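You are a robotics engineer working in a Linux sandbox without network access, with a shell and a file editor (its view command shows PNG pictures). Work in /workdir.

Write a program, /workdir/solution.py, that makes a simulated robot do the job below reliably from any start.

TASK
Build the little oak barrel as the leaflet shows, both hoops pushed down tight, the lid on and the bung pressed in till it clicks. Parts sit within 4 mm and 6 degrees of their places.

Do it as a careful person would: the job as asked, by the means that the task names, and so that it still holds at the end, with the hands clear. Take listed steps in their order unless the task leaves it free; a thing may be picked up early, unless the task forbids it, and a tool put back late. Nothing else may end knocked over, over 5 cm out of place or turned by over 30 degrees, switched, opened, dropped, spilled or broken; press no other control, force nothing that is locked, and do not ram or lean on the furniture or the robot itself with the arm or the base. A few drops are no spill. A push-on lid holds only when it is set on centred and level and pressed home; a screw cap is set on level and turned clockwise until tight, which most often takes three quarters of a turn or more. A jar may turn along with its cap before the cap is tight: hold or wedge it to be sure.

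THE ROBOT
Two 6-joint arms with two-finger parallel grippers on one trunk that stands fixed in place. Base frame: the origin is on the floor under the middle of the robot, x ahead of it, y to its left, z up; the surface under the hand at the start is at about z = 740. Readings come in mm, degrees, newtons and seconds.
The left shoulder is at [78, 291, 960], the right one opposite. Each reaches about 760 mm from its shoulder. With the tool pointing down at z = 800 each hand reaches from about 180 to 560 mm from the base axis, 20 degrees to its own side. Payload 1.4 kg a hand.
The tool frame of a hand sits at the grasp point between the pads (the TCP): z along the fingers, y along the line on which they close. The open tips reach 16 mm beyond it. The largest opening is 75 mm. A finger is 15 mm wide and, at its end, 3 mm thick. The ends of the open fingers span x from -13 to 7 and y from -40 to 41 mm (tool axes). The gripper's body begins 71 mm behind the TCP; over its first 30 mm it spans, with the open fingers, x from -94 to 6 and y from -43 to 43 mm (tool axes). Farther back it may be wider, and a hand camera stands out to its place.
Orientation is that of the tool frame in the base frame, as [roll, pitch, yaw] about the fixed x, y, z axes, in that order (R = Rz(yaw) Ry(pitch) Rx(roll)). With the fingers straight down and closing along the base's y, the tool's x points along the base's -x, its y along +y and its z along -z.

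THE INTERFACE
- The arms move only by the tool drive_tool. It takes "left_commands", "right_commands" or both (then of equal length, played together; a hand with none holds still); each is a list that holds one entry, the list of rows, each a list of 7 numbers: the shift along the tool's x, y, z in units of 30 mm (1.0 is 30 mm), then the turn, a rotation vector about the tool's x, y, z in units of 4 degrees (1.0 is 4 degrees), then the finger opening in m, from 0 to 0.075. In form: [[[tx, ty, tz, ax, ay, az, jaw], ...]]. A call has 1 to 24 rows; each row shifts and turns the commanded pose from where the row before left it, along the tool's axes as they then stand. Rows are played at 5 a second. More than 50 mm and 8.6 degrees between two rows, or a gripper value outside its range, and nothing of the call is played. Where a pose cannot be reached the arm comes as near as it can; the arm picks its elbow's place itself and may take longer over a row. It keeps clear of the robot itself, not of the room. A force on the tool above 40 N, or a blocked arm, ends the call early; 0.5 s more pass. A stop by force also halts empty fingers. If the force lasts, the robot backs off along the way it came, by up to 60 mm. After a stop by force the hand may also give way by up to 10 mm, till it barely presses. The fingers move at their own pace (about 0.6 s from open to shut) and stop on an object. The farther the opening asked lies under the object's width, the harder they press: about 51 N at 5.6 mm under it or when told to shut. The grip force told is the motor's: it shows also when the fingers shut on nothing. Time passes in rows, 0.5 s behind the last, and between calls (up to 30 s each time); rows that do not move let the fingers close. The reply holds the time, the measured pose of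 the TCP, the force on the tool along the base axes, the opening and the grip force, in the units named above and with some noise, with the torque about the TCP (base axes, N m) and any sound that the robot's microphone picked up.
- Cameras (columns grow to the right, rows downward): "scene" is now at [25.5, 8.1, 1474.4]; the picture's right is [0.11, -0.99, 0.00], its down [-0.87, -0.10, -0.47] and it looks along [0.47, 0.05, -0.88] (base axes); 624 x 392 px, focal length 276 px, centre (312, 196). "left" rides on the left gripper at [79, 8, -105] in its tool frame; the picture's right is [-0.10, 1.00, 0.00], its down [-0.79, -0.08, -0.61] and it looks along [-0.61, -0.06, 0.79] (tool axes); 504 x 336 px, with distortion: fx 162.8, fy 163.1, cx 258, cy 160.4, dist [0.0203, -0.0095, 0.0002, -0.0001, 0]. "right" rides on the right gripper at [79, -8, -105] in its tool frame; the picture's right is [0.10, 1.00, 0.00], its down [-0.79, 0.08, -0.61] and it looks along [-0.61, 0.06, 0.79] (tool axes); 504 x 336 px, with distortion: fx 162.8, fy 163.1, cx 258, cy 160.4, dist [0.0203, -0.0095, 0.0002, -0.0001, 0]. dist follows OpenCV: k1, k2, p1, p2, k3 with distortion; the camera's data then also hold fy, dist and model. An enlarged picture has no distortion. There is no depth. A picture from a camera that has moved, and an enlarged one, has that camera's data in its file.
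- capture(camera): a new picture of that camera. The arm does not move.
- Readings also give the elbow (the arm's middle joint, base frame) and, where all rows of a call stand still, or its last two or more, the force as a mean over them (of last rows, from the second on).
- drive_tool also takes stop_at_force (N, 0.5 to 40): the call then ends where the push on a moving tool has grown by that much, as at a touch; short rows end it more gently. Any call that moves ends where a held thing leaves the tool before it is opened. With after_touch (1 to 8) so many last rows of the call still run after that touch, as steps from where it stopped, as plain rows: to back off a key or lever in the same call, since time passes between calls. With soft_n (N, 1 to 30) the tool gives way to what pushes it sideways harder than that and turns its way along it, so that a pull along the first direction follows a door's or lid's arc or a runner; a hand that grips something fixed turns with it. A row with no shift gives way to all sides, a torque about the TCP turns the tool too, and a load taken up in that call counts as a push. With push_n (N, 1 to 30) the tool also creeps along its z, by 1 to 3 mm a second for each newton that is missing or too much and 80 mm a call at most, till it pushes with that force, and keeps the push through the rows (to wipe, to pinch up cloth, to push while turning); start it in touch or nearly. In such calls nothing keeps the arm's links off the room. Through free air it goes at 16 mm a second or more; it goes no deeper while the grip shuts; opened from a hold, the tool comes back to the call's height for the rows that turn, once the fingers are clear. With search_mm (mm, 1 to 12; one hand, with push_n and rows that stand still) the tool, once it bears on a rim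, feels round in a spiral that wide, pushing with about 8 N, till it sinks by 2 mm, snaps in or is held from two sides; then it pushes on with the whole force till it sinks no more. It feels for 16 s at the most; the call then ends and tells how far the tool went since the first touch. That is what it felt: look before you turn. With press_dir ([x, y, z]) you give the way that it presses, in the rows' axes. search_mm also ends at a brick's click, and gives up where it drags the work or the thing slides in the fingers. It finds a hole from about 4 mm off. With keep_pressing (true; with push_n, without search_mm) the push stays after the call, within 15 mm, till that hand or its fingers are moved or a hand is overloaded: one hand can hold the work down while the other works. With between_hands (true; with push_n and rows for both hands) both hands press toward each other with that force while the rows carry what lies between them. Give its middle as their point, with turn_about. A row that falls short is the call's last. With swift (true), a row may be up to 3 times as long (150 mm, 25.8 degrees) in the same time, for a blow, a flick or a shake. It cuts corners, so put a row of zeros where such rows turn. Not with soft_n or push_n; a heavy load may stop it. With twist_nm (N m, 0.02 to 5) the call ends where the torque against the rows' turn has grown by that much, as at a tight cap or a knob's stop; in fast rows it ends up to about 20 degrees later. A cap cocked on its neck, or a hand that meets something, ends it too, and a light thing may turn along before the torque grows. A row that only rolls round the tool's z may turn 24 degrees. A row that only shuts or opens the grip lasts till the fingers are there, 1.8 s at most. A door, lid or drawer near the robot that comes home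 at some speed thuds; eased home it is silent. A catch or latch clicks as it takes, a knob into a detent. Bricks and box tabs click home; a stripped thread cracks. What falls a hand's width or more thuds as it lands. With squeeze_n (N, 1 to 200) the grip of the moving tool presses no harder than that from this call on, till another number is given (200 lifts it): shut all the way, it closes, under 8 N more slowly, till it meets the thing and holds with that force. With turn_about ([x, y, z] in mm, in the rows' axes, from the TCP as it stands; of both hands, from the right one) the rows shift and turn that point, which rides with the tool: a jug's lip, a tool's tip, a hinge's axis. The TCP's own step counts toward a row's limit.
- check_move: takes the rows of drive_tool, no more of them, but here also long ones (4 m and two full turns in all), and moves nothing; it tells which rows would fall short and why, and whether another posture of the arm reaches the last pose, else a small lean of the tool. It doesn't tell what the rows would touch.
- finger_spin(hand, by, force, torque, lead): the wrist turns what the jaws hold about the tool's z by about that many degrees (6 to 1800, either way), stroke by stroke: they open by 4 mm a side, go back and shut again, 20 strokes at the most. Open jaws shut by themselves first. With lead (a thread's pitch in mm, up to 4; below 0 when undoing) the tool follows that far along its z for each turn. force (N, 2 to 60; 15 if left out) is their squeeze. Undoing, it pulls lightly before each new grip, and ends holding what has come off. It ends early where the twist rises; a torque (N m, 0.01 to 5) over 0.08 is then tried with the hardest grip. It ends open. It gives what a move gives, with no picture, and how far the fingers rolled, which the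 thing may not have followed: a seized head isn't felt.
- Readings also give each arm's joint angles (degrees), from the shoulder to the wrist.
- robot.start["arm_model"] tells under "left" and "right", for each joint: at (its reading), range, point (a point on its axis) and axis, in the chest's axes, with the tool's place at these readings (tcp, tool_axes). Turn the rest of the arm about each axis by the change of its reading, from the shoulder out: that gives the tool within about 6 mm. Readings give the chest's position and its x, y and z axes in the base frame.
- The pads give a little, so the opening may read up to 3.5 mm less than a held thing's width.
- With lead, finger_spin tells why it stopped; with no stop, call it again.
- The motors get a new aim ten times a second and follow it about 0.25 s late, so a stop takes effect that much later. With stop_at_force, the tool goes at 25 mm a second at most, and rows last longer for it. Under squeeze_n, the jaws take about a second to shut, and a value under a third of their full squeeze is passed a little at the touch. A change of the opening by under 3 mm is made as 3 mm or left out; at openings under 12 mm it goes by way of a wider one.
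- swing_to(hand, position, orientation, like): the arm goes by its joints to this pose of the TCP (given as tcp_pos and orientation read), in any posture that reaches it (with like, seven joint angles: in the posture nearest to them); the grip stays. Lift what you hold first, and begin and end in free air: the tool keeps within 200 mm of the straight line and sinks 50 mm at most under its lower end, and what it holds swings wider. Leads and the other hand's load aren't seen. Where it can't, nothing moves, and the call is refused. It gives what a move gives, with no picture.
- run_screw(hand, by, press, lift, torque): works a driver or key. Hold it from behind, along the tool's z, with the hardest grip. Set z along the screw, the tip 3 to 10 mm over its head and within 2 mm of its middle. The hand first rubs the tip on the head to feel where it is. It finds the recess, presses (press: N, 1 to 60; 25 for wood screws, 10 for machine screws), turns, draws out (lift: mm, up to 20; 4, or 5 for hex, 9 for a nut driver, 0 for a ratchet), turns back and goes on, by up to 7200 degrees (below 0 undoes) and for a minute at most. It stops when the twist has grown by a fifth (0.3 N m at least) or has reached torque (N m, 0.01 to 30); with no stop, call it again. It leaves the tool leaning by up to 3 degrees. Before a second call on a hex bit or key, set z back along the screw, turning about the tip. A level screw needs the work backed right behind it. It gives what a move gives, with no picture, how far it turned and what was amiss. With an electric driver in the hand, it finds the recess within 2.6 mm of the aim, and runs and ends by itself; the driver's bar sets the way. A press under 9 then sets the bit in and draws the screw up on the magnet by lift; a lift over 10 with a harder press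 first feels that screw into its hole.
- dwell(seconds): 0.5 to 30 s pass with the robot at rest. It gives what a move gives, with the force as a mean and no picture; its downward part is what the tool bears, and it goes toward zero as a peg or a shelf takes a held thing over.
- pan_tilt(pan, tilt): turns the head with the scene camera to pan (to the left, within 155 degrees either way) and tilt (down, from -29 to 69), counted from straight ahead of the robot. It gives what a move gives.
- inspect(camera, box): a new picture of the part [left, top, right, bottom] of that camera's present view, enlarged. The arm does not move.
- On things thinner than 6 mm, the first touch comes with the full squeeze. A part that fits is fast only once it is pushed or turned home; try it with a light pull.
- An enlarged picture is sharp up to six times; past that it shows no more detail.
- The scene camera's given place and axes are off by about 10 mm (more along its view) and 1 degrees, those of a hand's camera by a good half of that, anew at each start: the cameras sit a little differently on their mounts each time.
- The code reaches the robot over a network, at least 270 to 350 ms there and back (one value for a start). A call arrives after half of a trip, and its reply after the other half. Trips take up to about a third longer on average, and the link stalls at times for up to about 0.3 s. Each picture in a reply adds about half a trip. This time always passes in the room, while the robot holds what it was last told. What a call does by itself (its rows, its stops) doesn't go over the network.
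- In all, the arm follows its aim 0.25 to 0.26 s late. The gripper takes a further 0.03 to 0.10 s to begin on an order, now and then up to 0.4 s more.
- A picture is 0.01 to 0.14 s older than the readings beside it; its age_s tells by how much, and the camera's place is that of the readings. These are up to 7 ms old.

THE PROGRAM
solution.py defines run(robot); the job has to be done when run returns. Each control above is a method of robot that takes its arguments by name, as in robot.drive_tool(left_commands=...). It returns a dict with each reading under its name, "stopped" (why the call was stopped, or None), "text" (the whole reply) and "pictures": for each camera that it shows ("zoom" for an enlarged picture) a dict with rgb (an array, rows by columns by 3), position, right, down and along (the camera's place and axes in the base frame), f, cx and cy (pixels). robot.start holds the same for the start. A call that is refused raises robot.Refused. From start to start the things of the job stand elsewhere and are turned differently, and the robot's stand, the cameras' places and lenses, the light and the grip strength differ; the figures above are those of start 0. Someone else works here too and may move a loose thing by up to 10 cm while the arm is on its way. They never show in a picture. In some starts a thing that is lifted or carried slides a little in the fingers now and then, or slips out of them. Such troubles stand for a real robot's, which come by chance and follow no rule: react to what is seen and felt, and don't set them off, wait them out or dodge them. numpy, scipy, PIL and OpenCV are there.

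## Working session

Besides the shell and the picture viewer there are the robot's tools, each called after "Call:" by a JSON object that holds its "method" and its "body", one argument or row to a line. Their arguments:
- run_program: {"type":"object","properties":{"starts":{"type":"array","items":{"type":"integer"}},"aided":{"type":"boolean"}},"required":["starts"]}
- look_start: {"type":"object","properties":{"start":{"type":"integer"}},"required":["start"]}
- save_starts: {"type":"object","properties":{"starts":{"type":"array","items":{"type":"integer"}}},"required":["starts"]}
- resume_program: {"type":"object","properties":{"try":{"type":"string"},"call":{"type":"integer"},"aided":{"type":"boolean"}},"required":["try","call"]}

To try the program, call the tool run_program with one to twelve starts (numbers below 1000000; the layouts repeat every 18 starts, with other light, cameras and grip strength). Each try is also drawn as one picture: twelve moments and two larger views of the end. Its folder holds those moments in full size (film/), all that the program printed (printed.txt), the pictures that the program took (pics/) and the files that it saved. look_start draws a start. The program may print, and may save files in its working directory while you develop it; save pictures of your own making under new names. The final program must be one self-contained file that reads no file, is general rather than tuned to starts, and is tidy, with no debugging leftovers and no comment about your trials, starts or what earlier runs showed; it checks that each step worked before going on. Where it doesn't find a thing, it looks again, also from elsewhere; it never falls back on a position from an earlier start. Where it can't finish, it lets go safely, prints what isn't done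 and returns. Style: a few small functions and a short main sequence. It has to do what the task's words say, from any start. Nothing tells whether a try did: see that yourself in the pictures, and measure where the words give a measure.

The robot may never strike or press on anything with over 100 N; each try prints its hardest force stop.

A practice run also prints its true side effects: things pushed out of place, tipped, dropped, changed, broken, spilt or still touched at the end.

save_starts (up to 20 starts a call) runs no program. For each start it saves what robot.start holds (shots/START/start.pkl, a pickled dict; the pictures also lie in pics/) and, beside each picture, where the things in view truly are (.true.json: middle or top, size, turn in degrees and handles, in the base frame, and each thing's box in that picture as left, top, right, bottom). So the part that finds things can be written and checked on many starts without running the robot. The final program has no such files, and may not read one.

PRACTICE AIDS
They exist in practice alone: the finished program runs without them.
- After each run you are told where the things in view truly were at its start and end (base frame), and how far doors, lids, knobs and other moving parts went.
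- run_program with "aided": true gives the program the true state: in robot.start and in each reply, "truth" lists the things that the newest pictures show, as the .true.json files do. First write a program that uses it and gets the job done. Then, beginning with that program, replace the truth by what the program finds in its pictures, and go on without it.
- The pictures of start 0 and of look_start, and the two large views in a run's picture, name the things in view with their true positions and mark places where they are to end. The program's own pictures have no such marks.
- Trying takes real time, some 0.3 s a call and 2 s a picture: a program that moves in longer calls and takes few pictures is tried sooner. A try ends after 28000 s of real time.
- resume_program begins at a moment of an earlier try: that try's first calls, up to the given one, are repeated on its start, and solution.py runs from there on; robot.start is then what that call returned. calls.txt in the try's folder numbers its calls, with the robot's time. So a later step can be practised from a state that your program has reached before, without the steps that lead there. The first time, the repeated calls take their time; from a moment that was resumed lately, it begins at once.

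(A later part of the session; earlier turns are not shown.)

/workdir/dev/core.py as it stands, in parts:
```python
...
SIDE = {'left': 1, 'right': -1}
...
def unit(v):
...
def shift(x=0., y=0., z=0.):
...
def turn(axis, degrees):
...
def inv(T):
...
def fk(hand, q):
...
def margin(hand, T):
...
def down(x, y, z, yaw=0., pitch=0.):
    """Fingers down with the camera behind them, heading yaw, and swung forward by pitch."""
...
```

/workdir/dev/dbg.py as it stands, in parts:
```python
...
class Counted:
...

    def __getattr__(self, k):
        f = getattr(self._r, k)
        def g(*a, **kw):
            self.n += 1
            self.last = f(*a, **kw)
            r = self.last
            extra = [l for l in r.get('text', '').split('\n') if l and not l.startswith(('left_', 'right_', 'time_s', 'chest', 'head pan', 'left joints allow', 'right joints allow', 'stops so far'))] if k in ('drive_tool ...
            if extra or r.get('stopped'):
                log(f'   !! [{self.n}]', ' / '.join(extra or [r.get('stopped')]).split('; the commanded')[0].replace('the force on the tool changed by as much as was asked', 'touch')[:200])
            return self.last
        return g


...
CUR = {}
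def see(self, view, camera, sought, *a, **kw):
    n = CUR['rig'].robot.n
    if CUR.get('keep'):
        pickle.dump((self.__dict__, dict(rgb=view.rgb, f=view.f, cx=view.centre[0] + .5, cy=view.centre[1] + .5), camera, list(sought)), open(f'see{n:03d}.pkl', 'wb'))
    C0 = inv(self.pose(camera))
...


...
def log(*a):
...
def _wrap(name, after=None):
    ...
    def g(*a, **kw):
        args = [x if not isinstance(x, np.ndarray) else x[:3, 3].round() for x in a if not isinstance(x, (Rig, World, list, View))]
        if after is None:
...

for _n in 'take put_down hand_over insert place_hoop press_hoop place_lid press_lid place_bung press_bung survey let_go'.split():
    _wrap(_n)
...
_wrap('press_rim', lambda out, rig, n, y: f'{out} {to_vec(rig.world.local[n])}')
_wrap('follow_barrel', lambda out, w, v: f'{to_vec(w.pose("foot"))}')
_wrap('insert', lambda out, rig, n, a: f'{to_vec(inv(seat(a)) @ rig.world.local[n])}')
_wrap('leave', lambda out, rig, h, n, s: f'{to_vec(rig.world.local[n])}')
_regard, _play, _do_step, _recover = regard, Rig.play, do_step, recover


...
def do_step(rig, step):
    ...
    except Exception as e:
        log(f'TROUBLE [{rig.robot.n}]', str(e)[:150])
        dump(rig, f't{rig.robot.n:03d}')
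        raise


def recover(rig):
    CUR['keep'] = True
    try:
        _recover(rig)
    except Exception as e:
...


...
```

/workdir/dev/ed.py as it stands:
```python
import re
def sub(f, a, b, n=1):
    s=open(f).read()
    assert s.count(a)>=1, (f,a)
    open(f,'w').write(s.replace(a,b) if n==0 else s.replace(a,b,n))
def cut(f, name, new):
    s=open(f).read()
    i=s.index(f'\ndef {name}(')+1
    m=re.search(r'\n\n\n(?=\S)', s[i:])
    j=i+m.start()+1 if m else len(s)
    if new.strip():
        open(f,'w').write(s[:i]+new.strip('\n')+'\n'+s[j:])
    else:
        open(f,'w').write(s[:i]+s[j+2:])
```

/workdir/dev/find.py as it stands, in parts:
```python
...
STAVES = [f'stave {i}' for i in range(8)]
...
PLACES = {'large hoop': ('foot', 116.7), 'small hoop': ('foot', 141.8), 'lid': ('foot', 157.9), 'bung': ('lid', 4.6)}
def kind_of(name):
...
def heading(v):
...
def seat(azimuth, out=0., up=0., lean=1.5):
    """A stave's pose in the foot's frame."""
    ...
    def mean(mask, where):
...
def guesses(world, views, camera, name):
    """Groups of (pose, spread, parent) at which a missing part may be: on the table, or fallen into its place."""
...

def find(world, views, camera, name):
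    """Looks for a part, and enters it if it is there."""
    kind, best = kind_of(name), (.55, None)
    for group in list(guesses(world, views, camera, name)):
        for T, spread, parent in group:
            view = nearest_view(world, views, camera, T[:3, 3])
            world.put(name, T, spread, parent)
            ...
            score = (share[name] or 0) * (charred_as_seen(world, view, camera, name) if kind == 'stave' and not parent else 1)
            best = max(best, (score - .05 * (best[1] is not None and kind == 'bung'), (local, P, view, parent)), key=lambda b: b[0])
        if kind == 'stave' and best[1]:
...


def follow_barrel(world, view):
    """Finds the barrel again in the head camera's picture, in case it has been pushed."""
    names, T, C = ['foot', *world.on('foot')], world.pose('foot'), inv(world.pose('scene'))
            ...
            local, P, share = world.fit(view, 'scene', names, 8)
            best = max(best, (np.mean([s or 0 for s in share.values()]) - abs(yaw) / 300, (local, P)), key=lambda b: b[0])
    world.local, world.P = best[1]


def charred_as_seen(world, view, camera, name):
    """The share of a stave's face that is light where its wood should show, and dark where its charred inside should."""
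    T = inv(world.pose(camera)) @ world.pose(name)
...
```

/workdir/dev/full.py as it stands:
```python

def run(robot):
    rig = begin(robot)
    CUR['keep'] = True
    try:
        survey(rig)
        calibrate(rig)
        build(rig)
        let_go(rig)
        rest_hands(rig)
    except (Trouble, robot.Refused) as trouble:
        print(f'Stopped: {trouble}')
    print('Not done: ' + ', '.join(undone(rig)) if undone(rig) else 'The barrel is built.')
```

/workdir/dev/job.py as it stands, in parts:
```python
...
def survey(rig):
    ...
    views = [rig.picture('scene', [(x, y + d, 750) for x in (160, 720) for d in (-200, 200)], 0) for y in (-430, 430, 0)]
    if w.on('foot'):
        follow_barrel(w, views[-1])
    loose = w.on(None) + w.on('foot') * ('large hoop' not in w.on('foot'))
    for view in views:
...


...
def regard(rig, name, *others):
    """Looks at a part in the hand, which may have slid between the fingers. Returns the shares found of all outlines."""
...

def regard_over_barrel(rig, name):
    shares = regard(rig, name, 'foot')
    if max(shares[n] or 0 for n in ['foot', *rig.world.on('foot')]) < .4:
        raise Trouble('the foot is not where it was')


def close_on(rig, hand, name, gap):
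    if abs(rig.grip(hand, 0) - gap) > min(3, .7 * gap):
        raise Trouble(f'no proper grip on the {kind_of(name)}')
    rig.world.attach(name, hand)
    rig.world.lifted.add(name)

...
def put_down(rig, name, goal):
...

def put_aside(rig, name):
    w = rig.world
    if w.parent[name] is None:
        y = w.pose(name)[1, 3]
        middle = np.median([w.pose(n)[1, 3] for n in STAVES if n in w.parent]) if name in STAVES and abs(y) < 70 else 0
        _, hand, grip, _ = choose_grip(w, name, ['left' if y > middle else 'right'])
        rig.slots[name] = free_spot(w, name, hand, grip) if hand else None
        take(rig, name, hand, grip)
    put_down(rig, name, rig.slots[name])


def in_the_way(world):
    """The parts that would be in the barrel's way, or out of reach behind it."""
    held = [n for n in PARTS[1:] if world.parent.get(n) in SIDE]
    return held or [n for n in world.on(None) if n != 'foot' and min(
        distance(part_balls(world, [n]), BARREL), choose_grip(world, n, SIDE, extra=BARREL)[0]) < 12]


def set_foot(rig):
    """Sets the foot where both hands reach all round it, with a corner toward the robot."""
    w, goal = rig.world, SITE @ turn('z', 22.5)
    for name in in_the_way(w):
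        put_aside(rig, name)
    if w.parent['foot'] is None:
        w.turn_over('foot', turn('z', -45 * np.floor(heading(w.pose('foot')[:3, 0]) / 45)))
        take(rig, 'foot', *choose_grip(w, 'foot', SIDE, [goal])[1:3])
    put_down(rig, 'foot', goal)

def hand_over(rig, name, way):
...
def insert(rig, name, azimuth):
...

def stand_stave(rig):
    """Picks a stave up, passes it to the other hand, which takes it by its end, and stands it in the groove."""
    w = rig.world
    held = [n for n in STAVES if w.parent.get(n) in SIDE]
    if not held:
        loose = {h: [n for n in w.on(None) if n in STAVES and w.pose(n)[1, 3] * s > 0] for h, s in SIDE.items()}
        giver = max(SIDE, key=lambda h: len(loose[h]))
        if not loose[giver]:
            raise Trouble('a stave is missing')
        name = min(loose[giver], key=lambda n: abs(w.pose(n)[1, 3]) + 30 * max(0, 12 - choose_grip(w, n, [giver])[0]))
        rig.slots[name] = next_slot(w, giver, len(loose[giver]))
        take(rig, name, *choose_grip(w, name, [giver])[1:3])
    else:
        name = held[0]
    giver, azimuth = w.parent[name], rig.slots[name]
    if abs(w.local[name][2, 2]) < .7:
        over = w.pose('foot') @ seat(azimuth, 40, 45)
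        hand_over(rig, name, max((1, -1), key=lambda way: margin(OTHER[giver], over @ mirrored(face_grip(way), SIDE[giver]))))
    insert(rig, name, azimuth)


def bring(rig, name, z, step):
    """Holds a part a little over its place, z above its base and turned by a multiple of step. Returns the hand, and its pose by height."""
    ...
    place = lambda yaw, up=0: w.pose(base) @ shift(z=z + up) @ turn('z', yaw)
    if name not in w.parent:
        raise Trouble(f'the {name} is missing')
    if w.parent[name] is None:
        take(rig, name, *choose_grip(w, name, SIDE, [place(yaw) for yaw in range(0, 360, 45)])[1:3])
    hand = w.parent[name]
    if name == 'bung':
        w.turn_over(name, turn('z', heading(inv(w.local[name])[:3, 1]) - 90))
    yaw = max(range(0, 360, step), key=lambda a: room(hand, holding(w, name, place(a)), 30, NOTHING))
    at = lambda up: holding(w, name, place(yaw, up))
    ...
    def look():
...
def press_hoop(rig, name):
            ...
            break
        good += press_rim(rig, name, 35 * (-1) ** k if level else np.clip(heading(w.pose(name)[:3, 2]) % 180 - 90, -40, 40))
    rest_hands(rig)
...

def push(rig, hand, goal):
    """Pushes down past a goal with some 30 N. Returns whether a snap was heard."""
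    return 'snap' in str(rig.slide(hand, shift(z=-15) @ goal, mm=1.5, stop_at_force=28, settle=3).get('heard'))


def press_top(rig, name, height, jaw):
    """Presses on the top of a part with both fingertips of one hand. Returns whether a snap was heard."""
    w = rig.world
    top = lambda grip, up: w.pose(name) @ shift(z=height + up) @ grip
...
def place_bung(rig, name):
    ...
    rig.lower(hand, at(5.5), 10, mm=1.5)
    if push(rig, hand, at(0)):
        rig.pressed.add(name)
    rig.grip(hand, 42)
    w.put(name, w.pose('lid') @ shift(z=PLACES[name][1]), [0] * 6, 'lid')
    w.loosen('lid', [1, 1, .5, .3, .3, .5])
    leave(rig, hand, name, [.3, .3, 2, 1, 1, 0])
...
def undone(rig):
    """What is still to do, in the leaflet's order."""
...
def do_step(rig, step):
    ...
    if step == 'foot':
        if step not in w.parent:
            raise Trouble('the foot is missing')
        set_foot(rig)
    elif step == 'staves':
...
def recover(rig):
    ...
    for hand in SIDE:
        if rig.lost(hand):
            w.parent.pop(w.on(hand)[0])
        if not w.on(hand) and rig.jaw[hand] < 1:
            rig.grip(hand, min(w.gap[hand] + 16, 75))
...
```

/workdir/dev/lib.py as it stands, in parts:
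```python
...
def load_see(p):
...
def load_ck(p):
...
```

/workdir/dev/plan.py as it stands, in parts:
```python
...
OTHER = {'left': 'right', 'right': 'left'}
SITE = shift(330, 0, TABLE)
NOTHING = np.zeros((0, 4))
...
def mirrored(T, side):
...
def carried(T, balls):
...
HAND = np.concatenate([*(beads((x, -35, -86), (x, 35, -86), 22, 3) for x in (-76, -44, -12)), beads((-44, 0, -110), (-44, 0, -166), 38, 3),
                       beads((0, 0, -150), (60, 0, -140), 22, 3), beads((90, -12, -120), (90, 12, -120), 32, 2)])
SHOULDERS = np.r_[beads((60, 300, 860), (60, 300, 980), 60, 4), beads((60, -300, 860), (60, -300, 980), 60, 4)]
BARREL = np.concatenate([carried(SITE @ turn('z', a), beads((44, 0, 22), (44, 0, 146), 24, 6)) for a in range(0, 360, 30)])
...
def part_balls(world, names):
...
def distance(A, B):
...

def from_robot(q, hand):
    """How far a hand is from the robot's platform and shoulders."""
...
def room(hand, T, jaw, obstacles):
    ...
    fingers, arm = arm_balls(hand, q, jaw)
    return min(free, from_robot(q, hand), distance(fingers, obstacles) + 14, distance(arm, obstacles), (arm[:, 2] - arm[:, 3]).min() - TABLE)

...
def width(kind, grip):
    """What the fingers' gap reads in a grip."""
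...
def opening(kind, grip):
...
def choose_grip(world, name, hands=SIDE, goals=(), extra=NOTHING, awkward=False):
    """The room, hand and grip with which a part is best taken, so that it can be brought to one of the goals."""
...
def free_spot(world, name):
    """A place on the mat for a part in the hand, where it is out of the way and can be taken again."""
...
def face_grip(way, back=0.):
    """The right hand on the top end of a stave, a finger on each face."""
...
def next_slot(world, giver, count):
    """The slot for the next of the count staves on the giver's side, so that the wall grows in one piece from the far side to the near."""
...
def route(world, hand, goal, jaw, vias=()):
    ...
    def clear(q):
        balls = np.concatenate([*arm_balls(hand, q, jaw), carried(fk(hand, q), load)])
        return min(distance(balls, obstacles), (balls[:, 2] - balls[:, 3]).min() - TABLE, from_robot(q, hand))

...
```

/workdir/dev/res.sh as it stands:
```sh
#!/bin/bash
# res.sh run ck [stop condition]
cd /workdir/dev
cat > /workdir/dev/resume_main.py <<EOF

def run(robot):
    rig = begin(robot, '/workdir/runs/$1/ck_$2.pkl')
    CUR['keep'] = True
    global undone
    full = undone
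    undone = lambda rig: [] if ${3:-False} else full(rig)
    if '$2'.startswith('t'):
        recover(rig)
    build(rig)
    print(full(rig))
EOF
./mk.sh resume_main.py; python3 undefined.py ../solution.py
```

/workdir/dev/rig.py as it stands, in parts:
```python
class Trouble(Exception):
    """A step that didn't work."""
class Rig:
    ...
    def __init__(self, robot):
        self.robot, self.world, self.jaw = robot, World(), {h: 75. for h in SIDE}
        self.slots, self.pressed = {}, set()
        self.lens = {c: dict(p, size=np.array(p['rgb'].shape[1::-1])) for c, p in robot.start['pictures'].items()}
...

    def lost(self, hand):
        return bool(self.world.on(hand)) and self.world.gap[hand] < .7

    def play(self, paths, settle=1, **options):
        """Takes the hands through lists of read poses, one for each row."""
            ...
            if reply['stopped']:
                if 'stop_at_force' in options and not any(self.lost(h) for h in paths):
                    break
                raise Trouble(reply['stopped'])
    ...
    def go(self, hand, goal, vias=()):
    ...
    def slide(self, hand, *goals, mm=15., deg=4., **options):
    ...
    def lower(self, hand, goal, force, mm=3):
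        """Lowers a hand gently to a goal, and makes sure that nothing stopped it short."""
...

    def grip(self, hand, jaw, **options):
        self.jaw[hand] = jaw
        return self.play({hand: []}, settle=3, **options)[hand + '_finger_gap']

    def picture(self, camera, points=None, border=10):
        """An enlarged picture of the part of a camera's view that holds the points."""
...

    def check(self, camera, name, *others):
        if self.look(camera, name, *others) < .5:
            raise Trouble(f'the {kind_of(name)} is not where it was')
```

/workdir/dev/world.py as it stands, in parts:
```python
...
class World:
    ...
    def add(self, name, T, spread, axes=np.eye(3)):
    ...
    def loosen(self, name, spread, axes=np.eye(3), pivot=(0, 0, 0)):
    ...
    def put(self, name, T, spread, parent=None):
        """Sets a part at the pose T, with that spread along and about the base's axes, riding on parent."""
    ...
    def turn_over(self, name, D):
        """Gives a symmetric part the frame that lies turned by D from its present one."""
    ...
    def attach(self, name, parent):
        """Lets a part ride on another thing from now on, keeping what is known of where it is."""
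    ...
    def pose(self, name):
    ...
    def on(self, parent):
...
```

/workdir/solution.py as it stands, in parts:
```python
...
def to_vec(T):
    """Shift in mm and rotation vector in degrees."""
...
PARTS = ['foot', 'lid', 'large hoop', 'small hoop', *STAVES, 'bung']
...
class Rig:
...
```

```bash
cd /workdir/dev; python3 - <<'EOF'
from ed import *
cut('plan.py','from_robot','''
def from_robot(tool, load=NOTHING):
    """How far a hand and its load are from the robot's platform and shoulders."""
    balls = carried(tool, np.r_[HAND, load])
    platform = np.hypot(np.maximum(balls[:, 0] - 146, 0), np.maximum(balls[:, 2] - 843, 0)) - balls[:, 3]
    return min(platform.min(), distance(balls, SHOULDERS))
''')
sub('plan.py',"min(free, from_robot(q, hand), distance","min(free, from_robot(T), distance")
sub('plan.py',"TABLE, from_robot(q, hand))","TABLE, from_robot(fk(hand, q), load))")

# find
sub('find.py',"""def find(world, views, camera, name):
    \"\"\"Looks for a part, and enters it if it is there.\"\"\"
    kind, best = kind_of(name), (.55, None)
    for group in list(guesses(world, views, camera, name)):
        for T, spread, parent in group:""","""def find(world, views, camera, name):
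    \"\"\"Looks for a part, and enters it if it is there.\"\"\"
    kind, best = kind_of(name), (.55, None)
    doubt = (.05 if name in world.lifted or camera != 'scene' else .25) * (kind == 'bung')
    for group in list(guesses(world, views, camera, name)):
        for unusual, (T, spread, parent) in enumerate(group):""")
sub('find.py',"score - .05 * (best[1] is not None and kind == 'bung')","score - doubt * bool(unusual)")
sub('find.py','''"""Finds the barrel again in the head camera's picture, in case it has been pushed."""''','''"""Finds the barrel again in the head camera's picture, in case it has been pushed. Returns the share of its outline found."""''')
sub('find.py',"np.mean([s or 0 for s in share.values()])","np.mean([s for s in share.values() if s is not None] or [0])")
sub('find.py',"""    world.local, world.P = best[1]


def charred""","""    world.local, world.P = best[1]
    return best[0]


def charred""")

# rig
sub('rig.py',"self.slots, self.pressed = {}, set()","self.gripped, self.pressed = {}, set()")
sub('rig.py',"self.world.gap[hand] < .7","self.world.gap[hand] < .4 * self.gripped[hand]")
sub('rig.py',"""    def grip(self, hand, jaw, **options):
        self.jaw[hand] = jaw
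        return self.play({hand: []}, settle=3, **options)[hand + '_finger_gap']
""","""    def grip(self, hand, jaw):
        \"\"\"Opens or shuts the fingers, a second time if a jolt stopped them. Returns their gap.\"\"\"
        self.jaw[hand] = jaw
        try:
            self.play({hand: []}, settle=3)
        except Trouble:
            self.play({hand: []}, settle=3)
        return self.world.gap[hand]
""")
sub('rig.py',"""                if 'stop_at_force' in options and not any(self.lost(h) for h in paths):
""","""                if 'stop_at_force' in options and 'left the tool' not in reply['stopped']:
""")
sub('rig.py',"""
    def check(self, camera, name, *others):
        if self.look(camera, name, *others) < .5:
            raise Trouble(f'the {kind_of(name)} is not where it was')
""","""
    def check(self, camera, name):
        \"\"\"Makes sure that a part is where it is thought to be; a loose one that isn't is looked for at once.\"\"\"
        if self.look(camera, name) < .5:
            if self.world.parent[name] is None:
                self.world.parent.pop(name)
                find(self.world, [self.picture(camera)], camera, name)
            raise Trouble(f'the {kind_of(name)} is not where it was')
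""")

# job
sub('job.py',"""    if w.on('foot'):
        follow_barrel(w, views[-1])
""","""    if w.on('foot') and follow_barrel(w, views[-1]) < .3:
        for name in w.on('lid') + w.on('foot'):
            w.parent.pop(name)
        rig.pressed.clear()
""")
sub('job.py',"""    rig.world.attach(name, hand)
    rig.world.lifted.add(name)""","""    rig.gripped[hand] = gap
    rig.world.attach(name, hand)
    rig.world.lifted.add(name)""")
cut('job.py','take','''
def take(rig, name, free, hand, grip):
    """Grips a part that lies on the table, and lifts it, leaning away from the barrel."""
    if free < 0:
        raise Trouble(f'the {kind_of(name)} is out of reach')
    w, kind, camera = rig.world, kind_of(name), hand + ' camera'
    rig.jaw[hand] = opening(kind, grip)
    rig.go(hand, shift(z=70) @ w.pose(name) @ grip)
    rig.check(camera, name)
    rig.slide(hand, shift(z=26) @ w.pose(name) @ grip)
    rig.check(camera, name)
    rig.lower(hand, shift(z=1) @ w.pose(name) @ grip, 15, mm=5)
    close_on(rig, hand, name, width(kind, grip))
    w.loosen(name, [1.5, 1.5, 1.5, 3, 3, 3], pivot=grip[:3, 3])
    near = distance(part_balls(w, [name]), part_balls(w, w.on('foot'))) < 25
    rig.slide(hand, shift(*near * 20 * unit((w.pose(name) - SITE)[:2, 3]), 70) @ w.pose(hand))
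    regard(rig, name)
''')
cut('job.py','put_aside','''
def put_aside(rig, name):
    w = rig.world
    if w.parent[name] is None:
        y = w.pose(name)[1, 3]
        middle = np.median([w.pose(n)[1, 3] for n in STAVES if n in w.parent]) if name in STAVES and abs(y) < 70 else 0
        choice = choose_grip(w, name, ['left' if y > middle else 'right'])
        take(rig, name, *(choice if choice[0] > 6 else choose_grip(w, name, awkward=True)))
    put_down(rig, name, free_spot(w, name))


def fetch(rig, name, hands=SIDE, goals=()):
    """Takes a part up; one that lies badly is first moved to a better place."""
    if name not in rig.world.parent:
        raise Trouble(f'the {kind_of(name)} is missing')
    for _ in range(2):
        if rig.world.parent[name] is None:
            choice = choose_grip(rig.world, name, hands, goals)
            if choice[0] > 6:
                return take(rig, name, *choice)
            put_aside(rig, name)
            hands = SIDE
    if rig.world.parent[name] is None:
        raise Trouble(f'no good grip on the {kind_of(name)}')
''')
sub('job.py',"choose_grip(world, n, SIDE, extra=BARREL)","choose_grip(world, n, extra=BARREL)")
sub('job.py',"""        take(rig, 'foot', *choose_grip(w, 'foot', SIDE, [goal])[1:3])
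""","""        fetch(rig, 'foot', goals=[goal])
""")
cut('job.py','stand_stave','''
def stand_stave(rig):
    """Picks a stave up, passes it to the other hand, which takes it by its end, and stands it in the groove."""
    w = rig.world
    loose = lambda hand: [n for n in w.on(None) if n in STAVES and w.pose(n)[1, 3] * SIDE[hand] > 0]
    held = lambda: [n for n in STAVES if w.parent.get(n) in SIDE]
    if not held():
        hand = max(SIDE, key=lambda h: len(loose(h)))
        if not loose(hand):
            raise Trouble('a stave is missing')
        fetch(rig, min(loose(hand), key=lambda n: abs(w.pose(n)[1, 3]) + 30 * max(0, 12 - choose_grip(w, n, [hand])[0])), [hand])
    name = held()[0]
    by_end = abs(w.local[name][2, 2]) > .8
    giver = OTHER[w.parent[name]] if by_end else w.parent[name]
    azimuth = next_slot(w, giver, len(loose(giver)) + 1)
    if not by_end:
        if abs(inv(w.local[name])[2, 3]) > 20:
            return put_aside(rig, name)
        over = w.pose('foot') @ seat(azimuth, 40, 45)
        hand_over(rig, name, max((1, -1), key=lambda way: margin(OTHER[giver], over @ mirrored(face_grip(way), SIDE[giver]))))
    insert(rig, name, azimuth)
''')
sub('job.py',"""    if name not in w.parent:
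        raise Trouble(f'the {name} is missing')
    if w.parent[name] is None:
        take(rig, name, *choose_grip(w, name, SIDE, [place(yaw) for yaw in range(0, 360, 45)])[1:3])
    hand = w.parent[name]
    if name == 'bung':
        w.turn_over(name, turn('z', heading(inv(w.local[name])[:3, 1]) - 90))
""","""    fetch(rig, name, goals=[place(yaw) for yaw in range(0, 360, 45)])
    hand = w.parent[name]
    if name == 'bung':
        rig.go(hand, down(330, 150 * SIDE[hand], 970))
        regard(rig, name)
        w.turn_over(name, turn('z', heading(inv(w.local[name])[:3, 1]) - 90))
""")
sub('job.py',"""    regard_over_barrel(rig, name)
    rig.look('scene', name, base)
""","""    regard_over_barrel(rig, name)
    rig.look('scene', base, name)
""")
cut('job.py','regard_over_barrel','''
def regard_over_barrel(rig, name):
    w = rig.world
    if name == 'bung':
        shares = {'lid': rig.look(w.parent[name] + ' camera', 'lid', name)}
    else:
        shares = regard(rig, name, 'foot')
    if max(shares.get(n) or 0 for n in ['foot', *w.on('foot')]) < .4:
        raise Trouble('the barrel is not where it was')
''')
sub('job.py',"% 180 - 90, -40, 40)","% 180 - 90, -35, 35)")
cut('job.py','push','''
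def push(rig, hand, goal):
    """Pushes down past a goal with some 25 N, and eases off. Returns whether a snap was heard."""
    snap = 'snap' in str(rig.slide(hand, shift(z=-15) @ goal, mm=1.5, stop_at_force=28, settle=3).get('heard'))
    if not rig.reply['stopped']:
        rig.slide(hand, shift(z=(rig.world.pose(hand) - goal)[2, 3] + 14) @ rig.world.pose(hand), mm=5)
    return snap
''')
sub('job.py',"""    if push(rig, hand, at(0)):
        rig.pressed.add(name)
    rig.grip(hand, 42)
    w.put(name, w.pose('lid') @ shift(z=PLACES[name][1]), [0] * 6, 'lid')
""","""    snap = push(rig, hand, at(0))
    rig.grip(hand, 42)
    w.put(name, w.pose('lid') @ shift(z=PLACES[name][1]), [0] * 6, 'lid')
    if snap:
        rig.pressed.add(name)
""")
sub('job.py',"""        if step not in w.parent:
            raise Trouble('the foot is missing')
        set_foot(rig)""","""        set_foot(rig)""")
sub('job.py',"""    if w.parent['foot'] is None:
        w.turn_over('foot', turn('z', -45 * np.floor(heading(w.pose('foot')[:3, 0]) / 45)))
        fetch(rig, 'foot', goals=[goal])
""","""    if 'foot' in w.on(None):
        w.turn_over('foot', turn('z', -45 * np.floor(heading(w.pose('foot')[:3, 0]) / 45)))
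    fetch(rig, 'foot', goals=[goal])
""")
sub('job.py',"""        if rig.lost(hand):
            w.parent.pop(w.on(hand)[0])
""","""        if w.on(hand) and rig.grip(hand, 0) < .4 * rig.gripped[hand]:
            w.parent.pop(w.on(hand)[0])
""")
sub('rig.py',"""    def lost(self, hand):
        return bool(self.world.on(hand)) and self.world.gap[hand] < .4 * self.gripped[hand]

""","")
EOF
grep -n "lost\|slots" *.py | grep -v "^[a-z][0-9]\|free_slots"; sed -n '/^def build/,$p' job.py
```

```text
def build(rig):
    """Works through the steps, taking stock after each one that goes wrong."""
    failures, shaken = 0, False
    while undone(rig) and failures < 6:
        try:
            if shaken:
                recover(rig)
            do_step(rig, undone(rig)[0])
            failures, shaken = max(failures - 1, 0), False
        except (Trouble, rig.robot.Refused) as trouble:
            print(f'Trying again: {trouble}')
            failures, shaken = failures + 1, True
```

```bash
cd /workdir/dev; python3 - <<'EOF'
from ed import *
cut('job.py','build','''
def build(rig):
    """Works through the steps, taking stock after each one that goes wrong, and at the end."""
    failures, shaken = 0, False
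    while failures < 6:
        try:
            if shaken or not undone(rig):
                recover(rig)
            if not undone(rig):
                break
            do_step(rig, undone(rig)[0])
            failures, shaken = max(failures - 1, 0), False
        except (Trouble, rig.robot.Refused) as trouble:
            print(f'Trying again: {trouble}')
            failures, shaken = failures + 1, True
''')
sub('dbg.py',"""            self.n += 1
            self.last = f(*a, **kw)
""","""            self.n += 1
            if k == 'drive_tool' and CUR.get('chaos') and self.chaos(f, kw):
                return self.last
            self.last = f(*a, **kw)
""")
sub('dbg.py',"""    def __getattr__(self, k):
""","""    def chaos(self, f, kw):
        rig = CUR['rig']
        for h in SIDE:
            key = h + '_commands'
            if key in kw and rig.world.on(h) and rig.jaw[h] == 0 and len([k for k in kw if k.endswith('_commands')]) == 1:
                rows = kw[key][0]
                for i, r in enumerate(rows):
                    if CUR['rng'].random() < CUR['chaos'](rig, rig.world.on(h)[0]) * 30 * np.linalg.norm(r[:3]):
                        jaw = min(rig.world.gap[h] + 14, 75) / 1000
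                        f(**{key: [rows[:i] + [[*q[:6], jaw] for q in (rows[i:] + [[0] * 7] * 3)[:3]]]})
                        self.n += 1
                        self.last = self._r.drive_tool(**{key: [[[0] * 7] * 4]})
                        self.last['stopped'] = 'CHAOS the held thing left the tool'
                        log(f'   !! [{self.n}] CHAOS drop of {rig.world.on(h)[0]} row {i}/{len(rows)} at', self.last[h + '_tcp_pos'])
                        CUR['drops'] = CUR.get('drops', 0) + 1
                        return True

    def __getattr__(self, k):
""")
sub('dbg.py',"_wrap('follow_barrel', lambda out, w, v: f'{to_vec(w.pose(\"foot\"))}')","_wrap('follow_barrel', lambda out, w, v: f'{out:.2f} {to_vec(w.pose(\"foot\"))}')")
sub('dbg.py',"args = [x if not isinstance(x, np.ndarray) else x[:3, 3].round() for x","args = [x[:3, 3].round() if isinstance(x, np.ndarray) else round(x, 1) if isinstance(x, float) else x for x")
sub('dbg.py',"'take put_down","'take put_aside put_down")
sub('dbg.py',"""    if CUR.get('keep'):
        pickle""","""    if CUR.get('keep') == 'all':
        pickle""")
sub('dbg.py',"    CUR['keep'] = True\n    try:\n        _recover","    try:\n        _recover")
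sub('dbg.py',"""        log(f'TROUBLE [{rig.robot.n}]', str(e)[:150])
""","""        log(f'TROUBLE [{rig.robot.n}]', str(e)[:150])
""")
s=open('full.py').read().replace("CUR['keep'] = True","CUR['keep'] = 'all'")
open('full.py','w').write(s)
open('chaos.py','w').write(s.replace("    try:\n","""    CUR['rng'] = np.random.default_rng(int(abs(sum(robot.start['left_tcp_pos'])) * 10) + SEED)
    CUR['chaos'] = lambda rig, name: RATE
    try:
""",1).replace("\ndef run","\nSEED, RATE = 1, 3 / 7500\n\n\ndef run"))
sub('res.sh',"CUR['keep'] = True","CUR['keep'] = 'all'")
EOF
cat chaos.py; ./mk.sh chaos.py; python3 undefined.py ../solution.py
cat > /tmp/a.py <<'EOF'
import sys; sys.path.insert(0,'/workdir/dev')
from lib import *
class Trouble(Exception): pass
for s in range(3,15):
    w=load_ck(f'/workdir/runs/024_start{s}/ck_017.pkl')
    print(s, [int(choose_grip(w,n)[0]) for n in PARTS])
for s in (5,8,9,10,11,12,13):
    import glob
    f=sorted(glob.glob(f'/workdir/runs/024_start{s}/pic*.pkl'))[-1]
    w,v,cam,_=load_see(f)
    print(s,f[-10:],cam,round(follow_barrel(w,v),2), end=' ')
    w,v,cam,_=load_see(f)
    v0=load_see(f'/workdir/runs/024_start{s}/pic006.pkl')[1]
    print('absent',round(follow_barrel(w,v0),2))
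EOF
python3 /tmp/a.py
```

```text
SEED, RATE = 1, 3 / 7500


def run(robot):
    rig = begin(robot)
    CUR['keep'] = 'all'
    CUR['rng'] = np.random.default_rng(int(abs(sum(robot.start['left_tcp_pos'])) * 10) + SEED)
    CUR['chaos'] = lambda rig, name: RATE
    try:
        survey(rig)
        calibrate(rig)
        build(rig)
        let_go(rig)
        rest_hands(rig)
    except (Trouble, robot.Refused) as trouble:
        print(f'Stopped: {trouble}')
    print('Not done: ' + ', '.join(undone(rig)) if undone(rig) else 'The barrel is built.')
undefined set()
unused {'run'}
3 [21, 21, 21, 22, 19, 21, 19, 20, 21, 19, 19, 21, 22]
4 [22, 22, 21, 22, 21, 20, 21, 21, 21, 21, 21, 21, -99]
5 [21, 22, 21, 22, 21, 21, 21, 21, 21, 21, 21, 21, 21]
6 [21, 21, 21, 22, 19, 21, 21, 19, 19, 21, 19, 21, 21]
7 [21, 22, 22, 22, 21, 21, 21, 21, 21, 21, 21, 19, 22]
8 [21, 22, 21, 19, 21, 21, 21, 21, 21, 21, 21, 21, 19]
9 [21, 22, 21, 22, 21, 21, 21, 19, 21, 19, 19, 19, 21]
10 [21, 21, 22, 22, 21, 21, 21, 19, 21, 19, 21, 19, 22]
11 [22, 21, 21, 21, 21, 21, 16, 14, 21, 21, 21, 19, 22]
12 [21, 22, 22, 22, 19, 21, 19, 19, 19, 21, 19, 15, 22]
13 [21, 22, 22, 19, 19, 21, 21, 21, 19, 21, 21, 21, 22]
14 [22, 22, 21, 22, 21, 21, 21, 21, 19, 21, 21, 19, 22]
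5 pic499.pkl scene 0.72 absent 0.07
8 pic447.pkl scene 0.73 absent 0.04
9 pic493.pkl scene 0.68 absent 0.02
10 pic515.pkl scene 0.76 absent 0.06
11 pic481.pkl scene 0.73 absent 0.02
12 pic496.pkl scene 0.77 absent 0.08
13 pic457.pkl scene 0.77 absent 0.09
```

```bash
cd /workdir/runs; rm -f 0[01]*/see*.pkl 02[0-3]*/see*.pkl
```

```text
(no output)
```

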